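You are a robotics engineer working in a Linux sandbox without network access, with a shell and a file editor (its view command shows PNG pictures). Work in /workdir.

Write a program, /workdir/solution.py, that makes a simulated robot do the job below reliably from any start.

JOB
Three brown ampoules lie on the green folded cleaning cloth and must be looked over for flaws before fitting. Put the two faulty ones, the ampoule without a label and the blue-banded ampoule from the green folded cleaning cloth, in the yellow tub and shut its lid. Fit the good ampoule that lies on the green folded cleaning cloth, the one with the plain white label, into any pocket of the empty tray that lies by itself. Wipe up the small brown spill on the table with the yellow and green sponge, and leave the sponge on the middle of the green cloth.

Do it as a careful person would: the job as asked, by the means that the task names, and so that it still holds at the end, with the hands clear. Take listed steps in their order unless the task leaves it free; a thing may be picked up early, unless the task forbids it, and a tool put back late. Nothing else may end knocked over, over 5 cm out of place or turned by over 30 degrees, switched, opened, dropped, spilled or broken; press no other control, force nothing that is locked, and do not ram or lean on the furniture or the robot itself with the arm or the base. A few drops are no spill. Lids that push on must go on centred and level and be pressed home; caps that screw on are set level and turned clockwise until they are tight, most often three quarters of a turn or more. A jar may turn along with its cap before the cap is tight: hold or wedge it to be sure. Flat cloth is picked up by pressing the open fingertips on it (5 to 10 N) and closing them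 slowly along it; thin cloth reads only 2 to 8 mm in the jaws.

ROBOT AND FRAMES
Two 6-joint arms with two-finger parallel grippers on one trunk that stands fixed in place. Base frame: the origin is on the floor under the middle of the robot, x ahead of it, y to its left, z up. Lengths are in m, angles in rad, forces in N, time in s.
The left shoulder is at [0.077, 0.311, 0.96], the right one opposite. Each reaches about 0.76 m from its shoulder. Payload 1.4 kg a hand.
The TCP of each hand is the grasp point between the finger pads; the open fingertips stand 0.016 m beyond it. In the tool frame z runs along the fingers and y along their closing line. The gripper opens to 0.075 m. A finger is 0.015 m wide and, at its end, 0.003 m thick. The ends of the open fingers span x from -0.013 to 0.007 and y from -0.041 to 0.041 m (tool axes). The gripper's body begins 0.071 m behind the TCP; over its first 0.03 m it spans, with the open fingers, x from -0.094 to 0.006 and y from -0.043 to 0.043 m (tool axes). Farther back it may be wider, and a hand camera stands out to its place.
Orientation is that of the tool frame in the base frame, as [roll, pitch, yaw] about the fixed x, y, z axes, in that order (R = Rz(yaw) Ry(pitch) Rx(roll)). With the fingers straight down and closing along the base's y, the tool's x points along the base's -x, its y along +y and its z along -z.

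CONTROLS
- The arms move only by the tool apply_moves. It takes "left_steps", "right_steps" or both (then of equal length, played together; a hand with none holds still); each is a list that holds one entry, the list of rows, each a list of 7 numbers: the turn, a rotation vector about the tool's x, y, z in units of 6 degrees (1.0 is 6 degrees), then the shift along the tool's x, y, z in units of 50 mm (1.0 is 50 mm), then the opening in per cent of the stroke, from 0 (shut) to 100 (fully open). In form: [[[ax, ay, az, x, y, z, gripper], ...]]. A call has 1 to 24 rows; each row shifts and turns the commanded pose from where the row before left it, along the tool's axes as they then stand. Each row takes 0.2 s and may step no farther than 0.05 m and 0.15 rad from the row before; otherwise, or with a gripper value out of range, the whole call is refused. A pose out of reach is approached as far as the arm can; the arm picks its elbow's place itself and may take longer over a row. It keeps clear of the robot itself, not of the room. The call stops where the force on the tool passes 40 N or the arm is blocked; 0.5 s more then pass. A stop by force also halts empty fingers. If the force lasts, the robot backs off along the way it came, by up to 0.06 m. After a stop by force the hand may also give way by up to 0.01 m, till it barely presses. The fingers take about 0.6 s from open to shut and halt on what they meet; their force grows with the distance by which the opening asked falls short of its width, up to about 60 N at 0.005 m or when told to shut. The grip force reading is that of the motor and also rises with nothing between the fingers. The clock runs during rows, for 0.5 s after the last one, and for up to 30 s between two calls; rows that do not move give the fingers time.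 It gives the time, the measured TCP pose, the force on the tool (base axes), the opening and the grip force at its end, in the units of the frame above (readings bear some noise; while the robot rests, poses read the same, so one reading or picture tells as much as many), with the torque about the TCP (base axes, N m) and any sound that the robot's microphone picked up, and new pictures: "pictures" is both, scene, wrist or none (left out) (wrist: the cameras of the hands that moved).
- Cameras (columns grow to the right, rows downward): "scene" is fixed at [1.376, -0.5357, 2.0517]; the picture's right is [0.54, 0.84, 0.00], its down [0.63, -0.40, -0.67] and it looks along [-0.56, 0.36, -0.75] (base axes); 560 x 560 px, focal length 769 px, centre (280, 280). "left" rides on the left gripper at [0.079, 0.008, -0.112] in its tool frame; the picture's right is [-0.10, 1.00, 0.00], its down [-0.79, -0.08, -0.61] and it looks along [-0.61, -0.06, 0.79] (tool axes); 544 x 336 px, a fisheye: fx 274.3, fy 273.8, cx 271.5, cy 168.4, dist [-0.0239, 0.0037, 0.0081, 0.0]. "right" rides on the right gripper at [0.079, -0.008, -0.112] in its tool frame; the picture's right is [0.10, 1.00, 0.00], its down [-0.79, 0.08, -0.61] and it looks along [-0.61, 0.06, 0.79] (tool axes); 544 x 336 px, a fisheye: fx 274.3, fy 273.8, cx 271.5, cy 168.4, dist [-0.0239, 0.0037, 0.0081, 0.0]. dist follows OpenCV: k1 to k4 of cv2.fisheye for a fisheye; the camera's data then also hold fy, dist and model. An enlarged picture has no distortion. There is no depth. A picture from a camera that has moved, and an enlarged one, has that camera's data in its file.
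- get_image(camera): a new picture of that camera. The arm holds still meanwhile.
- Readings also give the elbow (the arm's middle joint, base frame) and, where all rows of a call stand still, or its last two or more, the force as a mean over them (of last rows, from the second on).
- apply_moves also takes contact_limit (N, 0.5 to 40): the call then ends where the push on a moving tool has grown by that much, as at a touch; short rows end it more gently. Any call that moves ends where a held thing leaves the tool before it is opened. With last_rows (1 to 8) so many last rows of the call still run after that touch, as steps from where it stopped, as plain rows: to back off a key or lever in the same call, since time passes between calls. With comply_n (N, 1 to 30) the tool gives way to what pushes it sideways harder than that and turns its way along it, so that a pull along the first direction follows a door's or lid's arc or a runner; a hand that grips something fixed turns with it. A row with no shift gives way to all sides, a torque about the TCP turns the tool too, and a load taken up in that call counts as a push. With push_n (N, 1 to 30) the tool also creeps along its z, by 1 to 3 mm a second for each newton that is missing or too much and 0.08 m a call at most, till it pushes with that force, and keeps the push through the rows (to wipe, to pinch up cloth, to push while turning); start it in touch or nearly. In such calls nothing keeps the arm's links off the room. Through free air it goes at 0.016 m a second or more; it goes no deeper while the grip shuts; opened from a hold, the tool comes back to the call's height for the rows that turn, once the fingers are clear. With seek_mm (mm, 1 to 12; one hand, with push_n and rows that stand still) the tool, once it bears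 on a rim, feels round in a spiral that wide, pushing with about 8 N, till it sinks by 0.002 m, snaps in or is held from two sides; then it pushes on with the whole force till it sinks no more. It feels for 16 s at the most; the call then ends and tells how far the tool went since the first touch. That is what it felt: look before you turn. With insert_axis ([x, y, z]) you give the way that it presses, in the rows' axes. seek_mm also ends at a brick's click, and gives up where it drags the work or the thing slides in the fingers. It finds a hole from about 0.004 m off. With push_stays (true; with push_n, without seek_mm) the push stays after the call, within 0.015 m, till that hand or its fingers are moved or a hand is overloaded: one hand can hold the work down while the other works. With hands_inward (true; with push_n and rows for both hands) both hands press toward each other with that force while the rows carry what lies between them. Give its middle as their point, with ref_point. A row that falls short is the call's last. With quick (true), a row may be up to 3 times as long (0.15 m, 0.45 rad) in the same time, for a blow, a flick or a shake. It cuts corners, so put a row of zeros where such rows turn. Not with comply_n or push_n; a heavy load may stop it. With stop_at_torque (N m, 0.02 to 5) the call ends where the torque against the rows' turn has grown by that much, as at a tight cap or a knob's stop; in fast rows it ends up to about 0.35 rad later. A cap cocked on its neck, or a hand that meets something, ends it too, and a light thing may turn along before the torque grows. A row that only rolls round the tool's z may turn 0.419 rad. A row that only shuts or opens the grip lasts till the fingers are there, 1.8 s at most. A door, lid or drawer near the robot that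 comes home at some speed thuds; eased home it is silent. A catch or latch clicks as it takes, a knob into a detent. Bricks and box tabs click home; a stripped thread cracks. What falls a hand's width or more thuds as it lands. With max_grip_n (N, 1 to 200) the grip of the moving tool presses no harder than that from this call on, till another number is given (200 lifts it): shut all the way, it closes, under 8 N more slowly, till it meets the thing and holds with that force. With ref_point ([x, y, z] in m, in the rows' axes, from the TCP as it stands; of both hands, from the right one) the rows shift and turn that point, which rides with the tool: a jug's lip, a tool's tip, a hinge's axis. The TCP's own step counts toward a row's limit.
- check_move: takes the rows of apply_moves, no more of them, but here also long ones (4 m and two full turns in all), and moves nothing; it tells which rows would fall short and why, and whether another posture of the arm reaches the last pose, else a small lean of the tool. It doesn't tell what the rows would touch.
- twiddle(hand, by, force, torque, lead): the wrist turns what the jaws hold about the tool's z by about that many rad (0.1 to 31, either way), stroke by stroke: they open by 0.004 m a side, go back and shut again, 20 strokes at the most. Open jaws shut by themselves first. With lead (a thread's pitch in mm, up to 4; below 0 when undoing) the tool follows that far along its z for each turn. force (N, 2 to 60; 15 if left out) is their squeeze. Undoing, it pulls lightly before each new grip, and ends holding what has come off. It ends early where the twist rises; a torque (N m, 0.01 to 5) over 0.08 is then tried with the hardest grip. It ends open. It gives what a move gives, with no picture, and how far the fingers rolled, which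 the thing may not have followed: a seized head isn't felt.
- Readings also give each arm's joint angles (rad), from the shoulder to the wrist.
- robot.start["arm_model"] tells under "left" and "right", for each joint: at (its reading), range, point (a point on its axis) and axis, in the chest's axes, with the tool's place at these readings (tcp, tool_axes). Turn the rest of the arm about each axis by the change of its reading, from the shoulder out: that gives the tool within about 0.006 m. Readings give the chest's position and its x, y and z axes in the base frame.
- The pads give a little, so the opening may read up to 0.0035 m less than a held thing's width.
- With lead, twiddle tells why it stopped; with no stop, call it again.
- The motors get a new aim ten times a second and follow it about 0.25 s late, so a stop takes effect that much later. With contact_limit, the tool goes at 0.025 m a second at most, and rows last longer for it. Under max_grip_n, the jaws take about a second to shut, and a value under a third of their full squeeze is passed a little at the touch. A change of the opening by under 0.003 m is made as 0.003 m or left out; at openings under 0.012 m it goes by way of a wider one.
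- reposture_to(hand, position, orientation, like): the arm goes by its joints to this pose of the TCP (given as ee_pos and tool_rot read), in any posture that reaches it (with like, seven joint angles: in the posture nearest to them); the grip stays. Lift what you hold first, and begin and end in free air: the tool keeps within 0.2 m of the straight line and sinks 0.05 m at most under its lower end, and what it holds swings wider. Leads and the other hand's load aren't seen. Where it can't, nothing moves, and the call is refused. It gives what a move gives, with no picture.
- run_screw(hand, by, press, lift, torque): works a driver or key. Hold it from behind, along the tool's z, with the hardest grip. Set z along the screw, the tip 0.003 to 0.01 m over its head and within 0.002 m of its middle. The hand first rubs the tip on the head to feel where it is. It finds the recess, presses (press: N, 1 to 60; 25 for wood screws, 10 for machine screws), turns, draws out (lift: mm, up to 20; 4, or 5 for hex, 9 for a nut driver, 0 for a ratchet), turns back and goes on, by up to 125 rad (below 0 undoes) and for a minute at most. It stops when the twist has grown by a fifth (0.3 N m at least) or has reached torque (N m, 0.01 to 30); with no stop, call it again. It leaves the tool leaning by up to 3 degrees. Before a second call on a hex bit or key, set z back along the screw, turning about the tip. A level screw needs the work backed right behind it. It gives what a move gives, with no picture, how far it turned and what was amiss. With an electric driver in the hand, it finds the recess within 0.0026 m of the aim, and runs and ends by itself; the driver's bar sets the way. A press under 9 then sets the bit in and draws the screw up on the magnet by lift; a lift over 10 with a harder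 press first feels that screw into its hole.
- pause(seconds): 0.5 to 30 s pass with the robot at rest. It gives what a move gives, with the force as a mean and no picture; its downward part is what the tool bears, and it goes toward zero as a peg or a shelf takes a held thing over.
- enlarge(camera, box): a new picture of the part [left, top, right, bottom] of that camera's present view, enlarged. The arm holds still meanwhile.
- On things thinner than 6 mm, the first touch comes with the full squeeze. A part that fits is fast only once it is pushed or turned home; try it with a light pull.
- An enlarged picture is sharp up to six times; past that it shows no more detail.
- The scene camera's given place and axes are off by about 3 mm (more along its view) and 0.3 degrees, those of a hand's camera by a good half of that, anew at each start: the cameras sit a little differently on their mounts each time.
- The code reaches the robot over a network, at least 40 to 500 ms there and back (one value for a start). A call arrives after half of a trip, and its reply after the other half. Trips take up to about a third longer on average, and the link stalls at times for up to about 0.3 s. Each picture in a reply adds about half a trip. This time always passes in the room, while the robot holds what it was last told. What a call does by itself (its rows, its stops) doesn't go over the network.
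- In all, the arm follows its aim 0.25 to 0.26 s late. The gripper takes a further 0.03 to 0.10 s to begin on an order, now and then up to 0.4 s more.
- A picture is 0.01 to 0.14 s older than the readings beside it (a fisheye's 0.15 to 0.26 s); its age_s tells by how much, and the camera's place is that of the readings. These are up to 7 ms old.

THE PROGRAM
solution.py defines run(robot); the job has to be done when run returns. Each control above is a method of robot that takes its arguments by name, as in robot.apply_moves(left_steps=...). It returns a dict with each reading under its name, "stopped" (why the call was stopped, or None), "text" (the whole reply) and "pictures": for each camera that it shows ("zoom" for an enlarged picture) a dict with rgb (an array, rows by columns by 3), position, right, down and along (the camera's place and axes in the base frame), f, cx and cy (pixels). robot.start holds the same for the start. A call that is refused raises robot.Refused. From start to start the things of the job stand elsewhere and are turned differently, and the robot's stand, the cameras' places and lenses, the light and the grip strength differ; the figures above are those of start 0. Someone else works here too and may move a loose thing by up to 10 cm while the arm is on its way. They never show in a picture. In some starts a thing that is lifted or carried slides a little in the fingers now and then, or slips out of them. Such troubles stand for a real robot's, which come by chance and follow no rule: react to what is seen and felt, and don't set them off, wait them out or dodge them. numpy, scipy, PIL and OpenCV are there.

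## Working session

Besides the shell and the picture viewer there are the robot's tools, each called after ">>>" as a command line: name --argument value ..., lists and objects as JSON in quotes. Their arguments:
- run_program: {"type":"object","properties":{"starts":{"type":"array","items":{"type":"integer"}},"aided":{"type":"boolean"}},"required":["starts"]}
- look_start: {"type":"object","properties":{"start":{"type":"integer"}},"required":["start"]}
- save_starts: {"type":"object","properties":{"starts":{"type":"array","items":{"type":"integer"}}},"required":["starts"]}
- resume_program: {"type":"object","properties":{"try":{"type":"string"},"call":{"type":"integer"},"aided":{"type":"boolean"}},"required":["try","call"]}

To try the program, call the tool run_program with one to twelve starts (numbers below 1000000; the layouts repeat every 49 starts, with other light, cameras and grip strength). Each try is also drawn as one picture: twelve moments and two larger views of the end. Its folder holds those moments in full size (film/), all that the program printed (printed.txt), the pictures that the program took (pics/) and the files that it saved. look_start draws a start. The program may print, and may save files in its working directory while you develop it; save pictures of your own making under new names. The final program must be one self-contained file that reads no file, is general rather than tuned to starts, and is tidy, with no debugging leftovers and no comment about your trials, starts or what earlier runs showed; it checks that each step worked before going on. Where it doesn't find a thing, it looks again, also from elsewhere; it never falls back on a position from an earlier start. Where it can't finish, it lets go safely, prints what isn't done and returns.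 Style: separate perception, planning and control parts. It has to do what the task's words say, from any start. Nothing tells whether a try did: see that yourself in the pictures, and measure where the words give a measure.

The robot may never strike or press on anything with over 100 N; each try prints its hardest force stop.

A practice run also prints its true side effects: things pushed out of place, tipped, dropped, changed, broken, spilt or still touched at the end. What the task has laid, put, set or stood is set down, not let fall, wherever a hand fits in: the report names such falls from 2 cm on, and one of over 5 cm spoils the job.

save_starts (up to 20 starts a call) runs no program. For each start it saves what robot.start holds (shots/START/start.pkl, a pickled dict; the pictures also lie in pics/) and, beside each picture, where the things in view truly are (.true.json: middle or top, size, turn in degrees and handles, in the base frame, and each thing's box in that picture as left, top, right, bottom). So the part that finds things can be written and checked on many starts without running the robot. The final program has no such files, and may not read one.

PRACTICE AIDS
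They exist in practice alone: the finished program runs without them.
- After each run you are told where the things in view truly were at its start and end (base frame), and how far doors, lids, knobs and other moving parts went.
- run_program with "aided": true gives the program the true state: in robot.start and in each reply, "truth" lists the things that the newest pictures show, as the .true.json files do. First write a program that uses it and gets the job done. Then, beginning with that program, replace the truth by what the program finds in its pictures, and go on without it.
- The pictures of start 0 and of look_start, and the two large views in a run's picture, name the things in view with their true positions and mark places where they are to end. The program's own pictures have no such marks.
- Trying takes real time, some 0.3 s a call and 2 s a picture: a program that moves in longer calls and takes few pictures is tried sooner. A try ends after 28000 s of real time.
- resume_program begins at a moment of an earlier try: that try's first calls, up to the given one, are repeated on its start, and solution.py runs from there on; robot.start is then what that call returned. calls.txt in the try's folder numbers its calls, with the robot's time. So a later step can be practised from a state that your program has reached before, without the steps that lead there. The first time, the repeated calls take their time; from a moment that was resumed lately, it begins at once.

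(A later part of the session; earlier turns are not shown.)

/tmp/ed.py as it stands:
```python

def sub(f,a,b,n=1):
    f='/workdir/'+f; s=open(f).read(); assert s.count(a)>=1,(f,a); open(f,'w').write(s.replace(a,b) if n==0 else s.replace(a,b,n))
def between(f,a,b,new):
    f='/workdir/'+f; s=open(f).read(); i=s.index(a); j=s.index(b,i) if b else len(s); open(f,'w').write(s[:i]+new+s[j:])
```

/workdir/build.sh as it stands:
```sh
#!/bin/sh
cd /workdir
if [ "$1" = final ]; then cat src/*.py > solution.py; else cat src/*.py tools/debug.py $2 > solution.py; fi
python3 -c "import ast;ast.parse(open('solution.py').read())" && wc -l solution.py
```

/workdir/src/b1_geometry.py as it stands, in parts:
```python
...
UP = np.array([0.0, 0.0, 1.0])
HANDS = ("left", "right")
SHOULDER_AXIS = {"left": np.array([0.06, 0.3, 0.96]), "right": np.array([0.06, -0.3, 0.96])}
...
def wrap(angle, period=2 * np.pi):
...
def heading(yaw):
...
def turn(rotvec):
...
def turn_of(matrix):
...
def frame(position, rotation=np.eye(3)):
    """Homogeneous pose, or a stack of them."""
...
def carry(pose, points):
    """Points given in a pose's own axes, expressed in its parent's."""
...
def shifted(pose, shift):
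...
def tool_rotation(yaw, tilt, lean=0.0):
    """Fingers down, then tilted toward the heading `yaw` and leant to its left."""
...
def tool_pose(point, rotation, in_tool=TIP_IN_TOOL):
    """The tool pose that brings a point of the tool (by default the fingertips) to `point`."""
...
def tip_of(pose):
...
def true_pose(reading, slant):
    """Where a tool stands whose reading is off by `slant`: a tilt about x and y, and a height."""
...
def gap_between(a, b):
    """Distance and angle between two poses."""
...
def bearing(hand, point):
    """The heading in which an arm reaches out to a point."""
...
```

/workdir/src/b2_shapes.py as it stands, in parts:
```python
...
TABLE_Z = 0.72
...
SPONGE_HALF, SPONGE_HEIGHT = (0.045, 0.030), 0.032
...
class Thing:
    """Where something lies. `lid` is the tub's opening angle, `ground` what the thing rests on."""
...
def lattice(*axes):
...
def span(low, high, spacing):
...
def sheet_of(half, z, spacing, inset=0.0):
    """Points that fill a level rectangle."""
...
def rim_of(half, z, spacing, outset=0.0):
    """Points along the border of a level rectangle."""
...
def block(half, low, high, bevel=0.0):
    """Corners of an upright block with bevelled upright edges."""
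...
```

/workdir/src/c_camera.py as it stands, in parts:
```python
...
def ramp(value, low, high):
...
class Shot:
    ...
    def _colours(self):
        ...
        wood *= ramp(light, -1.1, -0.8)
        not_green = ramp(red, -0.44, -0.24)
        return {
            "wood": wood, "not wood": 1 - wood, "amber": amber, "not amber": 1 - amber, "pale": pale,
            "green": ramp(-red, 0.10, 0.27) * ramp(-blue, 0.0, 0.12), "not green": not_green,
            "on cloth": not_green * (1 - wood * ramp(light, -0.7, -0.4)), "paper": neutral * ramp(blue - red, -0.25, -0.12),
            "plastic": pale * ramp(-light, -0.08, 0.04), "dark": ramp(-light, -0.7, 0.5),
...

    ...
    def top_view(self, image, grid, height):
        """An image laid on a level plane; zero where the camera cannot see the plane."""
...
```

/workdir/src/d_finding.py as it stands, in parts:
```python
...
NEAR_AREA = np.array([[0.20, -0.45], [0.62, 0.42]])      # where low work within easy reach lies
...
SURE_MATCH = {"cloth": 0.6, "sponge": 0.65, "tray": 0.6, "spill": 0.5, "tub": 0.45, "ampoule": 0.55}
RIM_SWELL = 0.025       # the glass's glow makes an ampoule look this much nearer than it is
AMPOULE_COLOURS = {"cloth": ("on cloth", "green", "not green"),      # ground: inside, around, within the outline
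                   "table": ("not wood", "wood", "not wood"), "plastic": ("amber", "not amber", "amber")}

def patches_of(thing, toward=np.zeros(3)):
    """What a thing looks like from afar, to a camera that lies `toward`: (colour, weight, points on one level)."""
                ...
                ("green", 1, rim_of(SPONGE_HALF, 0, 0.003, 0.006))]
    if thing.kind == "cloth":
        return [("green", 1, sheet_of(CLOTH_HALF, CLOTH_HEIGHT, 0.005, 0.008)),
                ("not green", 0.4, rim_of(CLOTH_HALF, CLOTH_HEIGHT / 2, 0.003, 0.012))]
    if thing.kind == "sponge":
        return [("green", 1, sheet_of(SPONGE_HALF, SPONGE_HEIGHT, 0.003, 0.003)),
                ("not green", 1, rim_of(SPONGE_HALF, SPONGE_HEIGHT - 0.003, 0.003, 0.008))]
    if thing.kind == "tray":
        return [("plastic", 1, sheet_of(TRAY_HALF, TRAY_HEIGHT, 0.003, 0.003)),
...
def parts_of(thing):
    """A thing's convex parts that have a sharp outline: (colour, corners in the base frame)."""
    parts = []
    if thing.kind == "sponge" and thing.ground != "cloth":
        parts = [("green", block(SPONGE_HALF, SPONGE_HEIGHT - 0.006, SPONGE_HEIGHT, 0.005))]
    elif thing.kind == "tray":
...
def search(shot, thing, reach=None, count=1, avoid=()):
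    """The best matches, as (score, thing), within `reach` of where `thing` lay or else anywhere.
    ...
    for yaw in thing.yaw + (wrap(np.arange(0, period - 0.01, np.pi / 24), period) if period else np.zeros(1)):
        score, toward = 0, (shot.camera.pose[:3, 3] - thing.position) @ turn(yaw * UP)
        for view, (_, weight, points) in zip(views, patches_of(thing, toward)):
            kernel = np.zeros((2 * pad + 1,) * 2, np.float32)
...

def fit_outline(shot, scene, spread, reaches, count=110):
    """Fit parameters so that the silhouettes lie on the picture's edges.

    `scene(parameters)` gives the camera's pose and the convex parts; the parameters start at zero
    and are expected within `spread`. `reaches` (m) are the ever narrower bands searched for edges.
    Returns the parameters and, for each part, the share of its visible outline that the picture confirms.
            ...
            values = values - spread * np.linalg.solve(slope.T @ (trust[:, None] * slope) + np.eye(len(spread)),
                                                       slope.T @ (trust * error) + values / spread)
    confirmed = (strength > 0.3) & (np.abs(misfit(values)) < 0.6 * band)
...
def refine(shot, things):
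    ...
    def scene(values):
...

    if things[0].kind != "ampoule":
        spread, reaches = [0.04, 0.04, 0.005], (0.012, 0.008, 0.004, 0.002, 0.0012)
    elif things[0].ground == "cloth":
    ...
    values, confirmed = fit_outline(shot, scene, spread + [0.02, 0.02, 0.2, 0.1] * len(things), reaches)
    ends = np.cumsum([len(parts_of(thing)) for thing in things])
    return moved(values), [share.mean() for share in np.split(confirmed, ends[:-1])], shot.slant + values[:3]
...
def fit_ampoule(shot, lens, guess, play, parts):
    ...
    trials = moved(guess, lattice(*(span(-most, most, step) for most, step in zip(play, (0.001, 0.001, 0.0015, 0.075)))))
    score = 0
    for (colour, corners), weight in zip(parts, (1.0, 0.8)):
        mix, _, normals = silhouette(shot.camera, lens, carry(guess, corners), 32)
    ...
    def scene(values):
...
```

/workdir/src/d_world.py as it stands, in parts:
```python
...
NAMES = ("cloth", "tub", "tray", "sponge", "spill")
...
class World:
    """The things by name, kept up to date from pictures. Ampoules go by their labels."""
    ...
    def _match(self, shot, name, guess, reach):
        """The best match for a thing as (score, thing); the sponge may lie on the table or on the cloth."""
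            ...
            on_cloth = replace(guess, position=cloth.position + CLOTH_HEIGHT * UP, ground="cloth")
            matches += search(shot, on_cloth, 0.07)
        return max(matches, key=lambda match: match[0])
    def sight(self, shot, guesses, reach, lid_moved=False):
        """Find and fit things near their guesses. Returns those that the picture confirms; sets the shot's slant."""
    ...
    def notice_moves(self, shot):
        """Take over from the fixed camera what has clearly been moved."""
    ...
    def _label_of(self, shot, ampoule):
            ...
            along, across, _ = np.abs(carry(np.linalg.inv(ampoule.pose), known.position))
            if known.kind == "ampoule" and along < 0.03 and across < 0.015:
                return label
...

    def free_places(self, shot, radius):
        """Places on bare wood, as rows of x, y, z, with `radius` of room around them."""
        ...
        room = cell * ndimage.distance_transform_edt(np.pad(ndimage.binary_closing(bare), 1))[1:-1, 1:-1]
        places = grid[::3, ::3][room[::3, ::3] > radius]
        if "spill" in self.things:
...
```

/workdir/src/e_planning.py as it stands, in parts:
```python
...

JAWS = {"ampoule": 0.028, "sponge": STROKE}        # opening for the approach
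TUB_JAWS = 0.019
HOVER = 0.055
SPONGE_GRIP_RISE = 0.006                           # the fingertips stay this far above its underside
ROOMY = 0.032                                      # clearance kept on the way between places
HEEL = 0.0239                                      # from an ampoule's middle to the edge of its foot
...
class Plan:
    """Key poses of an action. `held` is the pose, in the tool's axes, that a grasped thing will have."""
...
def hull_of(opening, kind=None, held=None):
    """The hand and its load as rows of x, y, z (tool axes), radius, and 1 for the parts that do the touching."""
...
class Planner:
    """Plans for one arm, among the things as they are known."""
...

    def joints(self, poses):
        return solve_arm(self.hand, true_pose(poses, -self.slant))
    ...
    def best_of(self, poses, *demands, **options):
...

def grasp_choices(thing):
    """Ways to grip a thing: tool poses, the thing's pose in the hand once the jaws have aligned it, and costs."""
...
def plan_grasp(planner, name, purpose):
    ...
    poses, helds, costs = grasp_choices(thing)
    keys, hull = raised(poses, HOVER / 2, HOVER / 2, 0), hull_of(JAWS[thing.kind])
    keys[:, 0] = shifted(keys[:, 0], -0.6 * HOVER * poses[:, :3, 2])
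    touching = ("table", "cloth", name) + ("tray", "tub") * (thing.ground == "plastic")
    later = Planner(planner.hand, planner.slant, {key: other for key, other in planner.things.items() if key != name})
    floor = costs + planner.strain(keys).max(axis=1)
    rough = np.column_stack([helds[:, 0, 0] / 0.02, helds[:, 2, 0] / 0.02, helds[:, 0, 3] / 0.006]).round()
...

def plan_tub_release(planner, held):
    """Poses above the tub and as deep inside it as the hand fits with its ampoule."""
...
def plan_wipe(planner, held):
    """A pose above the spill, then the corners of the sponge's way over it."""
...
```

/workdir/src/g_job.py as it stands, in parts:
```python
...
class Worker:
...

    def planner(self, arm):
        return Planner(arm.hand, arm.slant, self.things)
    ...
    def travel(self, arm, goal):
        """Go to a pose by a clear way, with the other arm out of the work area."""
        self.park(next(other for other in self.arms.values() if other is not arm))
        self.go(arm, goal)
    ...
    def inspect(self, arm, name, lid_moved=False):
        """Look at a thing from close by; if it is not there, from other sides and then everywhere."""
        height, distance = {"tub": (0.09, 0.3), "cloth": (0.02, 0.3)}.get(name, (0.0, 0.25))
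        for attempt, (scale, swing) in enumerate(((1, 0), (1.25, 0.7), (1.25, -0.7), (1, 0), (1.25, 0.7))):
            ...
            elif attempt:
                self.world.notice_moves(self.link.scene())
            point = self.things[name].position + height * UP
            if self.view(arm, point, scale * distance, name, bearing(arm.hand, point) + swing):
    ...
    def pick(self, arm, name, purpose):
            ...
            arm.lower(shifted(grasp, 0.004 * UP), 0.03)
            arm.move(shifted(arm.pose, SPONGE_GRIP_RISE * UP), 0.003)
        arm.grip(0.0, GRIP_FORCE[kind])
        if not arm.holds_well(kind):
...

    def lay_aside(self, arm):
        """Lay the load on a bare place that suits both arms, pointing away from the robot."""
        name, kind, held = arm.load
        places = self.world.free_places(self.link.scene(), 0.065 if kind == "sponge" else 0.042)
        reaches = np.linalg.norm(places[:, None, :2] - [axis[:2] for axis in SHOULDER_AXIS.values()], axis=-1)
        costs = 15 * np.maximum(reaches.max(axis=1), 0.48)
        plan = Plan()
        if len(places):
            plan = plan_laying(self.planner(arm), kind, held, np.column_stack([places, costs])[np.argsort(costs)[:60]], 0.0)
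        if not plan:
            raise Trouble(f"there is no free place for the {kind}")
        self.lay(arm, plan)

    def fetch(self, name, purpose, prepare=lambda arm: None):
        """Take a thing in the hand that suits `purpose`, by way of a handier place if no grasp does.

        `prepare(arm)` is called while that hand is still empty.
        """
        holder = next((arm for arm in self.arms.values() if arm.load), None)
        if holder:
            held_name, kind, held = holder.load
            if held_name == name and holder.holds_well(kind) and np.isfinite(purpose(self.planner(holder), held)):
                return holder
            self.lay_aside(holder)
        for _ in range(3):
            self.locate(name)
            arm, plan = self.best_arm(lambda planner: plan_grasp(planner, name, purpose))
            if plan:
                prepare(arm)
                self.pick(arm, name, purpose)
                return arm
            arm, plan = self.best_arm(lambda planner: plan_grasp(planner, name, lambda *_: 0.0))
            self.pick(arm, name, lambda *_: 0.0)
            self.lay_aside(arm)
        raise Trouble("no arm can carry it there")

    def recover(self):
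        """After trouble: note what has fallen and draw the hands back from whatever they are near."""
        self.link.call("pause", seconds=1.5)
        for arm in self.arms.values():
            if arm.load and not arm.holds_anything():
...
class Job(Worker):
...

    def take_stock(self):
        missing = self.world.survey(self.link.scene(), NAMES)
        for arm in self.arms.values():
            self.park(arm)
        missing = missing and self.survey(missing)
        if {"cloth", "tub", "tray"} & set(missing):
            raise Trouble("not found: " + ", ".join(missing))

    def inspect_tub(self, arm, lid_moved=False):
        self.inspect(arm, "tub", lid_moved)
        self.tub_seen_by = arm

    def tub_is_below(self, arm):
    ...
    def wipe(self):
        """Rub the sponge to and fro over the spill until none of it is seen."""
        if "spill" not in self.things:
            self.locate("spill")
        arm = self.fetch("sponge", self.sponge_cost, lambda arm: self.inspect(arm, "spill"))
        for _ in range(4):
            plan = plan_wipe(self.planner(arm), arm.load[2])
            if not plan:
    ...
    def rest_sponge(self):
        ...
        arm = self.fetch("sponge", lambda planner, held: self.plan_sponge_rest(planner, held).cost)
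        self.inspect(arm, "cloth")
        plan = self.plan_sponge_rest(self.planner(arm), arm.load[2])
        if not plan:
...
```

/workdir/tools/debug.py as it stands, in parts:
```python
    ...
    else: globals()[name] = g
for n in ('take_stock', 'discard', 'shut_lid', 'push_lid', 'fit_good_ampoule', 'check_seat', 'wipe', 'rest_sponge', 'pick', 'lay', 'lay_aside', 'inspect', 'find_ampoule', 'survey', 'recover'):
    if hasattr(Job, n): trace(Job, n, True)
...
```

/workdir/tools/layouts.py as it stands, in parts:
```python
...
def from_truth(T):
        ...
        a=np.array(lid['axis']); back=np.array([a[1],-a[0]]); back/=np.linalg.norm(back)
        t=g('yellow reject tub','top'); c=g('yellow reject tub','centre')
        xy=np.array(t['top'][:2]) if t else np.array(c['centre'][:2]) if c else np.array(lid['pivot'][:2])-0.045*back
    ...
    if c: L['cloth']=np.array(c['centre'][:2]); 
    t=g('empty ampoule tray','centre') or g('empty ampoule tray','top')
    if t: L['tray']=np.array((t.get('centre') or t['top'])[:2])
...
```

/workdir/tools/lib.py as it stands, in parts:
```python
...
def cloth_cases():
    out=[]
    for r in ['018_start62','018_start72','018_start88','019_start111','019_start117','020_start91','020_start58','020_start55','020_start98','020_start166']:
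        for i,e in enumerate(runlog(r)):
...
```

View /tmp/v.png

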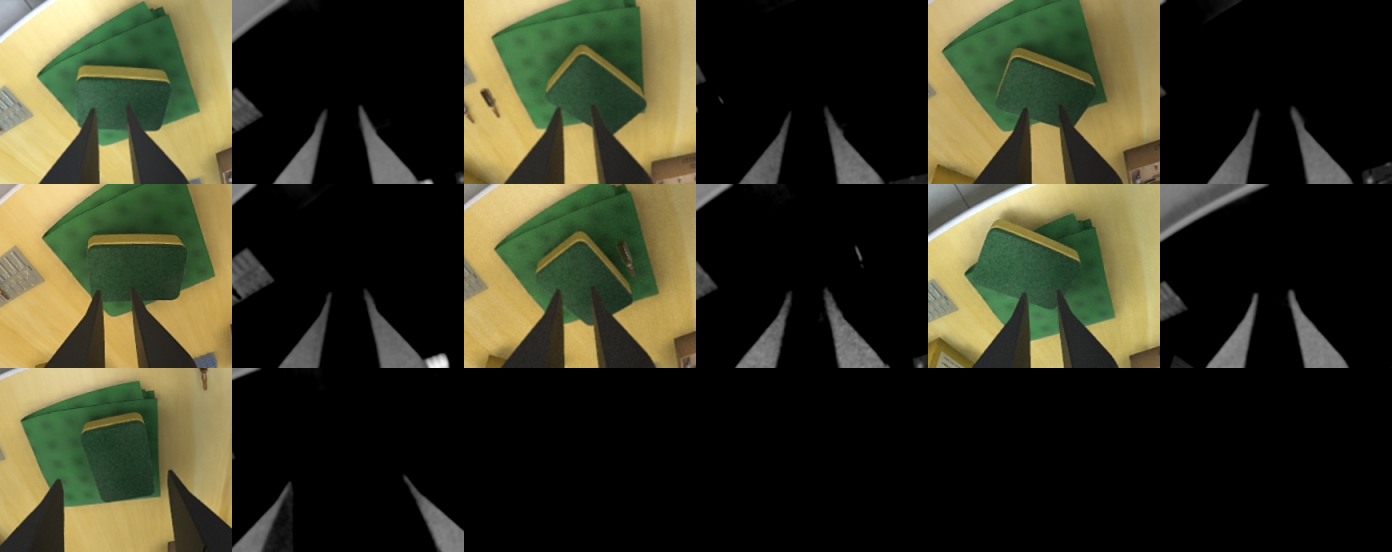

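```bash
cd /workdir && python3 - <<'E'
exec(open('/tmp/ed.py').read())
f='src/c_camera.py'
sub(f,'''        not_green = ramp(red, -0.44, -0.24)
''','''        green, not_green = ramp(-red, 0.10, 0.27) * ramp(-blue, 0.0, 0.12), ramp(red, -0.44, -0.24)
        scourer = green * ramp(cv2.GaussianBlur(blue - 0.65 * red, (0, 0), 1.2), -0.125, -0.045)
''')
sub(f,'''            "green": ramp(-red, 0.10, 0.27) * ramp(-blue, 0.0, 0.12), "not green": not_green,
''','''            "green": green, "not green": not_green, "scourer": scourer, "not scourer": 1 - scourer,
''')
f='src/d_finding.py'
between(f,'def patches_of','    if thing.kind == "cloth":','''def patches_of(thing):
    """What a thing looks like from afar: (colour, weight, points on one level)."""
''')
sub(f,'''        return [("green", 1, sheet_of(SPONGE_HALF, SPONGE_HEIGHT, 0.003, 0.003)),
                ("not green", 1, rim_of(SPONGE_HALF, SPONGE_HEIGHT - 0.003, 0.003, 0.008))]
''','''        top = SPONGE_COLOURS[thing.ground]
        return [(top, 1, sheet_of(SPONGE_HALF, SPONGE_HEIGHT, 0.003, 0.003)),
                ("not " + top, 1, rim_of(SPONGE_HALF, SPONGE_HEIGHT - 0.003, 0.003, 0.008))]
''')
sub(f,'''    if thing.kind == "sponge" and thing.ground != "cloth":
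        parts = [("green", block(''','''    if thing.kind == "sponge":
        parts = [(SPONGE_COLOURS[thing.ground], block(''')
sub(f,'AMPOULE_COLOURS = {','SPONGE_COLOURS = {"table": "green", "cloth": "scourer"}\nAMPOULE_COLOURS = {')
sub(f,'''        score, toward = 0, (shot.camera.pose[:3, 3] - thing.position) @ turn(yaw * UP)
        for view, (_, weight, points) in zip(views, patches_of(thing, toward)):''','''        score = 0
        for view, (_, weight, points) in zip(views, patches):''')
f='src/d_world.py'
sub(f,'search(shot, on_cloth, 0.07)','search(shot, on_cloth, 0.09)')
E
cat > /tmp/s.py <<'E'
exec(open('/workdir/tools/lib.py').read())
for r,i,e,t in cloth_cases():
    u=[u for u in e['uses'] if u[0]=='sight'][0][1]; s=shot_at(e); w=World(); w.things.update(u[0])
    sc=w._match(s,'sponge',u[1]['sponge'],0.12)[0]
    f=w.sight(s,u[1],0.12); ct=np.array(tru(e,'cloth')[0][0])/1000
    if 'sponge' not in f: print(r[4:],i,'MISS',round(sc,2)); continue
    g=f['sponge']; print(r[9:],i,round(sc,2),((g.position-t.position)*1000).round()[:2].astype(int),int(np.degrees(wrap(g.yaw-t.yaw,np.pi))),'cl',((f['cloth'].position-ct)*1000).round()[:2].astype(int) if 'cloth' in f else None,'z%d'%(s.slant[2]*1000),end=' | ')
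E
python3 /tmp/s.py
```

```text
111 37 0.69 [4 5] 0 cl [-5 -2] z3 | 117 62 0.68 [ 2 -3] -1 cl [ 0 -5] z0 | 117 63 0.66 [ 1 -1] -1 cl [-1  2] z0 | 117 64 0.98 [ 2 -3] 0 cl [10 -1] z0 | 117 66 0.81 [ 1 -4] -1 cl [7 1] z4 | 91 40 0.77 [ 0 -6] -3 cl [-3  0] z-3 | 91 41 0.71 [ 1 -4] -3 cl [ 0 -3] z-3 | 91 42 0.96 [-2 -7] -2 cl [ 1 -4] z-5 | 91 44 0.92 [ 3 -6] -5 cl [ 3 -8] z2 | 91 45 0.92 [ 3 -5] -5 cl [11 -7] z2 | 91 46 0.97 [ 4 -7] -1 cl [ 7 -6] z0 | 91 48 0.95 [ 2 -9] -3 cl [-3  0] z2 | 91 49 0.96 [ 1 -7] -3 cl [-3  0] z2 | 91 50 0.91 [6 1] -5 cl [11  0] z1 | 91 52 0.92 [ 2 -3] -3 cl [ 3 -4] z3 | start58 77 MISS 0.63
55 50 0.72 [-3  2] 0 cl [-7  0] z1 | 98 35 0.8 [0 1] 1 cl [-13  -2] z-4 | 98 36 0.73 [6 0] 0 cl None z4 | 98 37 0.88 [1 1] 0 cl [-7  1] z-3 | 98 38 0.84 [2 4] 0 cl [0 4] z-3 | 98 39 0.7 [7 0] 0 cl [3 3] z4 | 98 40 0.91 [3 1] 0 cl [-3  2] z-2 | 98 41 0.86 [4 1] 1 cl [ 3 -1] z0 | 166 146 0.92 [ 1 -1] 0 cl [-4 -4] z-7 | 166 147 0.92 [ 0 -3] -1 cl [-4 -4] z-7 | 166 148 0.97 [ 1 -2] 0 cl [ 7 -3] z-6 | 166 149 0.91 [6 1] 0 cl [ 9 -4] z1 | 166 150 0.99 [10  1] -1 cl [ 6 -3] z1 | 166 151 0.97 [ 3 -3] -1 cl [7 0] z0 | 
```

```bash
cd /workdir && cat tools/layouts.py | head -30; cat > /tmp/o.py <<'E'
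exec(open('/workdir/tools/lib.py').read())
def true_things(e):
    T={}
    for t in e['truth'] or []:
        if t['name']=='empty ampoule tray' and 'centre' in t and t['centre'][2]<0.726: T['tray']=Thing('tray',np.array([*t['centre'][:2],0.72]),np.radians(t['yaw']+90))
        if t['name']=='yellow reject tub' and 'centre' in t and 'yaw' in t: T['tub']=Thing('tub',np.array([*t['centre'][:2],0.72]),np.radians(t['yaw']+90))
    s=true_sponge(e)
    if s and (abs(s.position[2]-0.72)<0.002 or abs(s.position[2]-0.74)<0.002): T['sponge']=s
    return T
res={}
for r in ['020_start91','020_start58','020_start55','020_start98','020_start93','019_start111','019_start49']:
    for i,e in enumerate(runlog(r)):
        if e['wrist'] is None or not e.get('fits'): continue
        things,(fitted,q,sl)=e['fits'][-1]; T=true_things(e)
        use=[(f,T[f.kind]) for f,qq in zip(fitted,q) if qq>0.55 and f.kind in T]
        if not use or (len(use)==1 and use[0][0].kind=='sponge'): continue
        s=shot_at(e)
        tt=[replace(t,lid=f.lid,yaw=f.yaw+wrap(t.yaw-f.yaw,np.pi)) for f,t in use]
        parts=[p for t in tt for p in parts_of(t) if p[0]!='white']
        # start from the fitted solution, moved so that the first thing is at its true place
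        M=tt[0].pose@np.linalg.inv(use[0][0].pose); W0=M@true_pose(e['wrist'],sl)
        def W(v): return frame(W0[:3,3]+v[:3],turn(v[3:])@W0[:3,:3])
        v,c=fit_outline(s,lambda v:(W(v)@s.mount,parts),[.01,.01,.01,.05,.05,.05],(0.008,0.004,0.002,0.0012))
        w=W(v); R=e['wrist'][:3,:3]; rb=turn_of(w[:3,:3]@R.T)
        hand='L' if s.mount[1,3]>0 else 'R'
        res.setdefault((r,hand),[]).append((i,len(use),e['wrist'],rb,R.T@rb,w[:3,3]-e['wrist'][:3,3],c.mean()))
pickle.dump(res,open('/tmp/o.pkl','wb'))
for k,rows in res.items():
    keep=[rows[0]]
    for x in rows[1:]:
        if all(gap_between(x[2],y[2])[0]>0.04 or gap_between(x[2],y[2])[1]>0.3 for y in keep): keep.append(x)
    B=np.degrees([x[3] for x in keep]); Tl=np.degrees([x[4] for x in keep]); P=np.array([x[5] for x in keep])*1000
    print(k,len(keep),'base',B.mean(0).round(1),B.std(0).round(1),'tool',Tl.mean(0).round(1),Tl.std(0).round(1),'pos',P.mean(0).round(),P.std(0).round())
E
python3 /tmp/o.py
```

```text
import json,numpy as np,glob
def layout(i):
    T=[]
    for c in ('scene','left','right'): T+=json.load(open(f'/workdir/shots/{i}/pics/000_{c}.true.json'))['things']
    return from_truth(T)
def from_truth(T):
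    g=lambda n,k=None:next((x for x in T if x['name']==n and (k is None or k in x)),None)
    L={}
    lid=g('reject tub lid')
    if lid:
        a=np.array(lid['axis']); back=np.array([a[1],-a[0]]); back/=np.linalg.norm(back)
        t=g('yellow reject tub','top'); c=g('yellow reject tub','centre')
        xy=np.array(t['top'][:2]) if t else np.array(c['centre'][:2]) if c else np.array(lid['pivot'][:2])-0.045*back
        L['tub']=(xy[0],xy[1],np.arctan2(back[1],back[0])); L['lid']=lid
    c=g('folded cleaning cloth')
    if c: L['cloth']=np.array(c['centre'][:2]); 
    t=g('empty ampoule tray','centre') or g('empty ampoule tray','top')
    if t: L['tray']=np.array((t.get('centre') or t['top'])[:2])
    s=g('sponge')
    if s:
        k=np.array(s['corners']); e=max((k[1]-k[0],k[2]-k[1]),key=lambda v:np.linalg.norm(v[:2])); L['sponge']=(s['centre'][0],s['centre'][1],np.arctan2(e[1],e[0])); L['sponge_raw']=s
    return L
('020_start91', 'L') 6 base [0.7 1.3 2.7] [0.9 0.7 0.9] tool [-0.9  1.5 -2.7] [0.6 0.4 0.9] pos [170.  92.   1.] [175.  84.   4.]
('020_start91', 'R') 4 base [ 3.2 -1.6 -0.9] [0.6 1.3 1.1] tool [-2.3 -2.4  2. ] [0.9 0.5 0.7] pos [-6. -7.  6.] [2. 3. 4.]
('020_start58', 'L') 3 base [-1.2 -1.5  0.3] [0.8 0.3 1.1] tool [ 0.4 -1.7 -0.6] [1.4 0.3 0.8] pos [228. 108.   4.] [166.  81.   3.]
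('020_start58', 'R') 5 base [ -0.1  -5.  -17.1] [ 1.9  1.1 36. ] tool [ 1.7 -5.1 17.1] [ 3.2  1.9 35.8] pos [46. 24.  8.] [95. 51.  4.]
('020_start55', 'L') 5 base [ 0.4 -2.4 -2. ] [0.4 0.3 0.9] tool [-0.9 -2.   2.1] [0.9 0.2 1. ] pos [140.  69.   5.] [173.  84.   4.]
('020_start55', 'R') 3 base [ 0.6 -0.9  0. ] [0.4 0.2 0.3] tool [-0.4 -1.   0. ] [0.5 0.2 0.3] pos [-3. -5.  3.] [2. 2. 4.]
('020_start98', 'R') 5 base [-1.   0.6 -0. ] [0.2 0.9 0.3] tool [ 0.5  0.9 -0. ] [0.6 0.9 0.3] pos [-2. -5.  2.] [4. 1. 2.]
('020_start98', 'L') 9 base [ 0.1 -1.3 -2.3] [0.3 0.5 0.6] tool [-0.  -1.1  2.3] [0.7 0.5 0.6] pos [265. 135.   6.] [144.  71.   3.]
('020_start93', 'L') 6 base [ 0.8  1.7 -0.8] [0.5 0.6 0.6] tool [0.1 1.8 0.7] [0.7 0.6 0.6] pos [173.  95.   4.] [175.  83.   3.]
('020_start93', 'R') 1 base [-1.4 -1.2  3.4] [0. 0. 0.] tool [ 1.2 -0.8 -3.6] [0. 0. 0.] pos [-3. -7.  3.] [0. 0. 0.]
('019_start111', 'L') 6 base [-1.2 -1.8 -1. ] [0.6 0.6 0.8] tool [ 0.5 -2.1  0.8] [1.1 0.4 0.7] pos [171.  84.   5.] [175.  85.   3.]
('019_start111', 'R') 3 base [-2.   0.4 -2.6] [0.7 0.7 1.2] tool [2.3 1.  2.3] [0.9 0.6 0.9] pos [-0. -1. -0.] [4. 3. 5.]
('019_start49', 'R') 6 base [-0.6  0.6 -0.1] [0.6 0.9 0.6] tool [0.3 0.8 0. ] [0.7 0.9 0.5] pos [-3. -5.  3.] [4. 2. 2.]
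('019_start49', 'L') 5 base [ 0.1 -1.3 -2.2] [0.3 0.4 0.7] tool [-0.2 -1.1  2.2] [0.6 0.3 0.8] pos [206. 103.   7.] [171.  83.   4.]
```

```bash
cd /workdir && python3 - <<'E'
exec(open('/tmp/ed.py').read())
f='src/d_finding.py'
sub(f,'def fit_outline(shot, scene, spread, reaches, count=110):','def fit_outline(shot, scene, spread, reaches, expected=0.0, count=110):')
sub(f,'''the parameters start at zero
    and are expected within `spread`. `reaches` (m) are the ever narrower bands searched for edges.''','''the parameters start at zero and
    should lie within `spread` of `expected`. `reaches` (m) are the ever narrower bands searched for edges.''')
sub(f,'slope.T @ (trust * error) + values / spread)','slope.T @ (trust * error) + (values - expected) / spread)')
between(f,'    if things[0].kind != "ampoule":\n        spread','    ends = np.cumsum([len(parts_of','''    kinds, expected = {thing.kind for thing in things}, np.zeros(3 + 4 * len(things))
    expected[2] = USUAL_HEIGHT_ERROR - shot.slant[2]
    if "ampoule" not in kinds:              # the sponge's soft outline tells little of the tilt
        tilt = 0.004 if kinds == {"sponge"} else 0.04
        spread, reaches = [tilt, tilt, 0.004], (0.012, 0.008, 0.004, 0.002, 0.0012)
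    elif things[0].ground == "cloth":
        spread, reaches = [0.01, 0.01, 0.003], (0.003, 0.002, 0.001, 0.0006)
    else:                                   # too faint an outline to tell the slant by
        spread, reaches, expected = [1e-5] * 3, (0.003, 0.002, 0.0012), 0.0
    values, confirmed = fit_outline(shot, scene, spread + [0.02, 0.02, 0.2, 0.1] * len(things), reaches, expected)
''')
sub(f,'RIM_SWELL = 0.025 ','USUAL_HEIGHT_ERROR = 0.002\nRIM_SWELL = 0.025 ')

f='src/d_world.py'
sub(f,'along < 0.03 and across < 0.015','along < 0.03 and across < 0.02')
between(f,'    def free_places','        room = ','''    def free_places(self, shots, radius):
        """Places, as rows of x, y, z, around which the pictures show `radius` of bare wood."""
        cell = 0.005
        grid = np.stack(np.meshgrid(*(np.arange(a, b, cell) for a, b in NEAR_AREA.T), indexing="ij"), axis=-1)
        bare = np.any([shot.top_view(shot.colours["wood"], grid, TABLE_Z) > 0.4 for shot in shots], axis=0)
''')
sub(f,'places = grid[::3, ::3][room[::3, ::3] > radius]','places = grid[::2, ::2][room[::2, ::2] > radius]')

f='src/e_planning.py'
sub(f,'JAWS = {"ampoule": 0.028,','JAWS = {"ampoule": 0.032,')
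sub(f,'SPONGE_GRIP_RISE = 0.006                           # the fingertips stay this far above its underside\n',
 'EASY_TILT, MOST_TILT = 30, 42                      # of the fingers in a grasp, in degrees\n')
between(f,'def grasp_choices','    keys, hull = raised','''def grasp_choices(name, thing, most_tilt):
    """Ways to grip a thing: tool poses, the thing's pose in the hand once the jaws have aligned it, and costs."""
    tilts = span(6, most_tilt, 6)
    if thing.kind == "ampoule":             # the foot of the good one has to stick out far enough for its pocket
        flip, twist, tilt, lean, along = lattice([0, 180], span(-30, 30, 10), tilts, [-8, 0, 8],
                                                 [-0.003 if name == "plain" else -0.009]).T
        height, costs = -0.0037, np.abs(tilt - 8) / 25 + (twist / 18) ** 2 + (lean / 8) ** 2
    else:
        flip, twist, tilt, lean, along = lattice([0, 180], span(-12, 12, 6), tilts, span(-8, 8, 4), span(-0.02, 0.02, 0.01)).T
        height = 0.007 + 0.0003 * np.abs(lean)
        costs = np.abs(tilt - 18) / 30 + (twist / 9) ** 2 + (lean / 7) ** 2 + (along / 0.018) ** 2
    flip, twist, tilt, lean = np.radians([flip, twist, tilt, lean])
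    points = carry(thing.pose, np.stack(np.broadcast_arrays(along, 0.0, height), axis=-1))
    aligned = tool_pose(points, tool_rotation(thing.yaw + flip, tilt))
    return tool_pose(points, tool_rotation(thing.yaw + flip + twist, tilt, lean)), np.linalg.inv(aligned) @ thing.pose, costs


def any_purpose(planner, held):
    return 0.0


def plan_grasp(planner, name, purpose, most_tilt=MOST_TILT):
    """The grasp that is best together with what follows; `purpose(planner, held)` is the cost of that."""
    thing = planner.things[name]
    poses, helds, costs = grasp_choices(name, thing, most_tilt)
''')
sub(f,'''    later = Planner(planner.hand, planner.slant, {key: other for key, other in planner.things.items() if key != name})
''','''    later = planner.without(name)
''')
sub(f,'''    def joints(self, poses):''','''    def without(self, name):
        return Planner(self.hand, self.slant, {key: thing for key, thing in self.things.items() if key != name})

    def joints(self, poses):''')
sub(f,'def plan_tub_release(','''def plan_drag(planner):
    """Poses above the sponge, with the fingertips on its top, and where they have drawn it toward the arm."""
    sponge, best = planner.things["sponge"], Plan()
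    top, ahead = sponge.position + SPONGE_HEIGHT * UP, bearing(planner.hand, sponge.position)
    ways, lengths = lattice(np.radians(span(-45, 45, 15)), [0.06, 0.09]).T
    pulls = -lengths[:, None] * heading(ahead + ways)
    for swing, tilt in np.radians(lattice([-30, 0, 30], span(15, 55, 10))):
        on = tool_pose(top, tool_rotation(ahead + swing, tilt))
        poses = np.array([[shifted(on, 0.04 * UP), on, shifted(on, pull / 2), shifted(on, pull)] for pull in pulls])
        costs = np.abs(ways) + 20 * (lengths.max() - lengths) + abs(swing) + tilt
        hull = hull_of(DRAG_JAWS, "sponge", np.linalg.inv(on) @ sponge.pose)
        best = min(best, planner.without("sponge").best_of(poses, costs, hull, 0.02, ("table",)), key=lambda plan: plan.cost)
    return best


def plan_tub_release(''')
sub(f,'TUB_JAWS = 0.019','TUB_JAWS, DRAG_JAWS = 0.019, 0.02')

f='src/g_job.py'
sub(f,'''            arm.move(shifted(arm.pose, SPONGE_GRIP_RISE * UP), 0.003)
''','''            arm.move(shifted(arm.pose, (0.006 - 0.02 * abs(grasp[2, 1])) * UP), 0.003)
''')
sub(f,'''    def planner(self, arm):''','''    def other(self, arm):
        return next(other for other in self.arms.values() if other is not arm)

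    def planner(self, arm):''')
sub(f,'self.park(next(other for other in self.arms.values() if other is not arm))','self.park(self.other(arm))',0)
sub(f,'''{"tub": (0.09, 0.3), "cloth": (0.02, 0.3)}.get(name, (0.0, 0.25))''','''{"tub": (0.09, 0.3), "cloth": (0.02, 0.3), "sponge": (0.04, 0.27)}.get(name, (0.0, 0.25))''')
between(f,'    def lay_aside','    def recover','''    def lay_aside(self, arm):
        """Lay the load on a bare place that suits both arms, pointing away from the other one."""
        _, kind, held = arm.load
        shots = [self.link.scene()]
        if self.view(arm, self.things["tray"].position, 0.33):
            shots.append(arm.look())
        places = self.world.free_places(shots, 0.062 if kind == "sponge" else 0.036)
        if not len(places):
            raise Trouble(f"there is no free place for the {kind}")
        reaches = [np.linalg.norm((places - SHOULDER_AXIS[each.hand])[:, :2], axis=1) for each in (arm, self.other(arm))]
        from_tub = np.linalg.norm(places - self.things["tub"].position, axis=1)
        costs = 30 * np.maximum(np.maximum(reaches[0] - 0.03, reaches[1]), 0.46) + 30 * np.maximum(0.16 - from_tub, 0)
        handiest = np.column_stack([places, costs])[np.argsort(costs)[:100]]
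        plan = plan_laying(self.planner(arm), kind, held, handiest, bearing(self.other(arm).hand, handiest[0, :3]))
        if not plan:
            raise Trouble(f"no free place for the {kind} is within reach")
        self.lay(arm, plan)

    def drag_sponge(self):
        """Press the fingertips on a sponge that lies too far out for a grasp, and draw it closer."""
        arm, plan = self.best_arm(plan_drag)
        if not plan:
            raise Trouble("the sponge is out of reach")
        above, on, _, end = plan.poses
        arm.grip(DRAG_JAWS)
        self.travel(arm, above)
        arm.settle(shifted(on, 0.012 * UP), 0.003)
        arm.lower(shifted(on, 0.012 * UP), 0.03)
        end = shifted(end, ((tip_of(arm.pose) - tip_of(on))[2] - 0.004) * UP)
        arm.move(end, 0.008)
        arm.move(shifted(end, HOVER * UP), 0.01)
        self.things["sponge"] = replace(self.things["sponge"], position=np.append(tip_of(end)[:2], TABLE_Z))

    def fetch(self, name, purpose, prepare=lambda arm: None):
        """Take a thing in the hand that suits `purpose`, by way of a handier place if no easy grasp does.

        `prepare(arm)` is called while that hand is still empty.
        """
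        holder = next((arm for arm in self.arms.values() if arm.load), None)
        if holder:
            held_name, kind, held = holder.load
            if held_name == name and holder.holds_well(kind) and np.isfinite(purpose(self.planner(holder), held)):
                return holder
            self.lay_aside(holder)
        for tilt in (EASY_TILT, MOST_TILT, MOST_TILT):
            self.locate(name)
            arm, plan = self.best_arm(lambda planner: plan_grasp(planner, name, purpose, tilt))
            if plan:
                prepare(arm)
                self.pick(arm, name, purpose)
                return arm
            arm, plan = self.best_arm(lambda planner: plan_grasp(planner, name, any_purpose, tilt))
            if plan:
                self.pick(arm, name, any_purpose)
                self.lay_aside(arm)
            elif name == "sponge":
                self.drag_sponge()
        raise Trouble("no arm can take it there")

''')
between(f,'    def take_stock','    def inspect_tub','''    def take_stock(self):
        """Find the things, and let each hand learn its slant from a look at the tray."""
        missing = self.world.survey(self.link.scene(), NAMES)
        for arm in self.arms.values():
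            self.park(arm)
        missing = missing and self.survey(missing)
        if {"cloth", "tub", "tray"} & set(missing):
            raise Trouble("not found: " + ", ".join(missing))
        for hand in ("right", "left"):
            self.inspect(self.arms[hand], "tray")

''')
sub(f,'''        if "spill" not in self.things:
            self.locate("spill")
''','''        if "spill" not in self.things:
            self.locate("spill")
        if not any(arm.load for arm in self.arms.values()):
            self.locate("cloth")                        # later the sponge is in the camera's way
''')
sub(f,'''        self.inspect(arm, "cloth")
        plan = self.plan_sponge_rest''','''        self.world.notice_moves(self.link.scene())
        plan = self.plan_sponge_rest''')
E
cat > /tmp/p.py <<'E'
import sys; sys.path.insert(0,'/workdir/tools')
from lib import *
def world(i):
    L=layout(i); P=lambda p,z=TABLE_Z:np.array([p[0],p[1],z])
    T=dict(cloth=Thing('cloth',P(L['cloth'])),tray=Thing('tray',P(L['tray'])),spill=Thing('spill',P(L['tray']+[0,-0.17])),
      sponge=Thing('sponge',P(L['sponge']),L['sponge'][2]),tub=Thing('tub',P(L['tub']),L['tub'][2],np.radians(120)))
    for n,y in(('plain',-0.055),('blue',0),('bare',0.05)): T[n]=Thing('ampoule',P(L['cloth']+[0.006,y],0.7452),ground='cloth')
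    return T
def tilt(p): return round(np.degrees(np.arccos(-p[2,2])))
def both(T,f):
    r=[(f(Planner(h,np.zeros(3),T)),h) for h in HANDS]; return min(r,key=lambda a:a[0].cost)
if __name__=='__main__':
  for i in eval(sys.argv[1]):
    T=world(i); line=f'{i}:'
    g,h=both(T,lambda p:plan_grasp(p,'bare',lambda p,held:plan_tub_release(p,held).cost,EASY_TILT))
    line+=f' tub {h[0]}{g.cost:.0f} t{tilt(g.poses[0])}' if g else ' tub NONE'
    T['tub']=replace(T['tub'],lid=0.); del T['bare'],T['blue'],T['plain']; pl=[[*T['cloth'].position[:2],0.74,0]]
    g,h=both(T,lambda p:plan_grasp(p,'sponge',lambda p,held:plan_wipe(p,held).cost+min(plan_laying(p,'sponge',held,pl).cost,15),EASY_TILT))
    if g: line+=f' sp {h[0]}{g.cost:.0f} t{tilt(g.poses[0])}'
    else: g,h=both(T,plan_drag); line+=f' DRAG {g.cost:.0f} t{tilt(g.poses[0])}'
    print(line,end=' | ',flush=True)
E
(python3 /tmp/p.py "range(0,25)" > /tmp/p1.txt & python3 /tmp/p.py "range(25,49)" > /tmp/p2.txt; wait); cat /tmp/p1.txt /tmp/p2.txt
```

```text
0: tub l2 t6 sp r4 t31 | 1: tub l2 t6 sp r1 t30 | 2: tub l2 t6 sp r1 t30 | 3: tub l2 t6 sp r0 t18 | 4: tub l1 t6 sp r1 t30 | 5: tub l2 t6 sp r1 t30 | 6: tub l6 t6 sp r1 t30 | 7: tub l2 t6 sp r2 t30 | 8: tub l4 t6 sp r1 t30 | 9: tub l2 t6 sp r1 t24 | 10: tub r4 t31 sp r0 t24 | 11: tub l2 t6 sp r5 t30 | 12: tub l1 t6 sp r2 t30 | 13: tub l2 t6 sp r1 t24 | 14: tub l2 t6 sp r1 t30 | 15: tub l2 t6 sp r1 t30 | 16: tub l2 t6 sp r1 t30 | 17: tub l2 t6 sp r1 t24 | 18: tub l1 t6 sp r5 t31 | 19: tub l6 t6 sp r4 t30 | 20: tub l3 t6 sp r1 t30 | 21: tub l3 t6 sp r2 t30 | 22: tub l2 t6 sp r0 t24 | 23: tub l2 t6 sp r1 t24 | 24: tub l2 t6 sp r1 t30 | 25: tub l2 t6 sp r5 t30 | 26: tub l2 t6 sp r1 t30 | 27: tub l2 t6 sp r1 t30 | 28: tub l4 t12 sp r2 t30 | 29: tub l2 t6 sp r1 t24 | 30: tub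 l2 t6 sp r3 t24 | 31: tub l2 t6 sp r1 t30 | 32: tub l2 t6 sp r1 t30 | 33: tub l2 t6 sp r0 t18 | 34: tub r3 t30 sp r0 t18 | 35: tub l2 t6 sp r1 t30 | 36: tub l2 t6 sp r1 t30 | 37: tub l1 t6 sp r2 t30 | 38: tub l3 t6 sp r1 t18 | 39: tub l3 t6 sp r1 t24 | 40: tub l2 t6 sp r2 t30 | 41: tub NONE sp r1 t30 | 42: tub NONE sp r1 t30 | 43: tub l2 t6 sp r1 t30 | 44: tub l2 t6 DRAG 1 t45 | 45: tub l2 t6 sp r0 t18 | 46: tub l1 t6 sp r1 t24 | 47: tub l2 t6 sp r1 t30 | 48: tub l2 t6 sp r2 t30 | 
```

```bash
cd /workdir && sed -i "s/'lay_aside', 'inspect'/'lay_aside', 'drag_sponge', 'inspect'/" tools/debug.py && ./build.sh dev
```

```text
1887 solution.py
```

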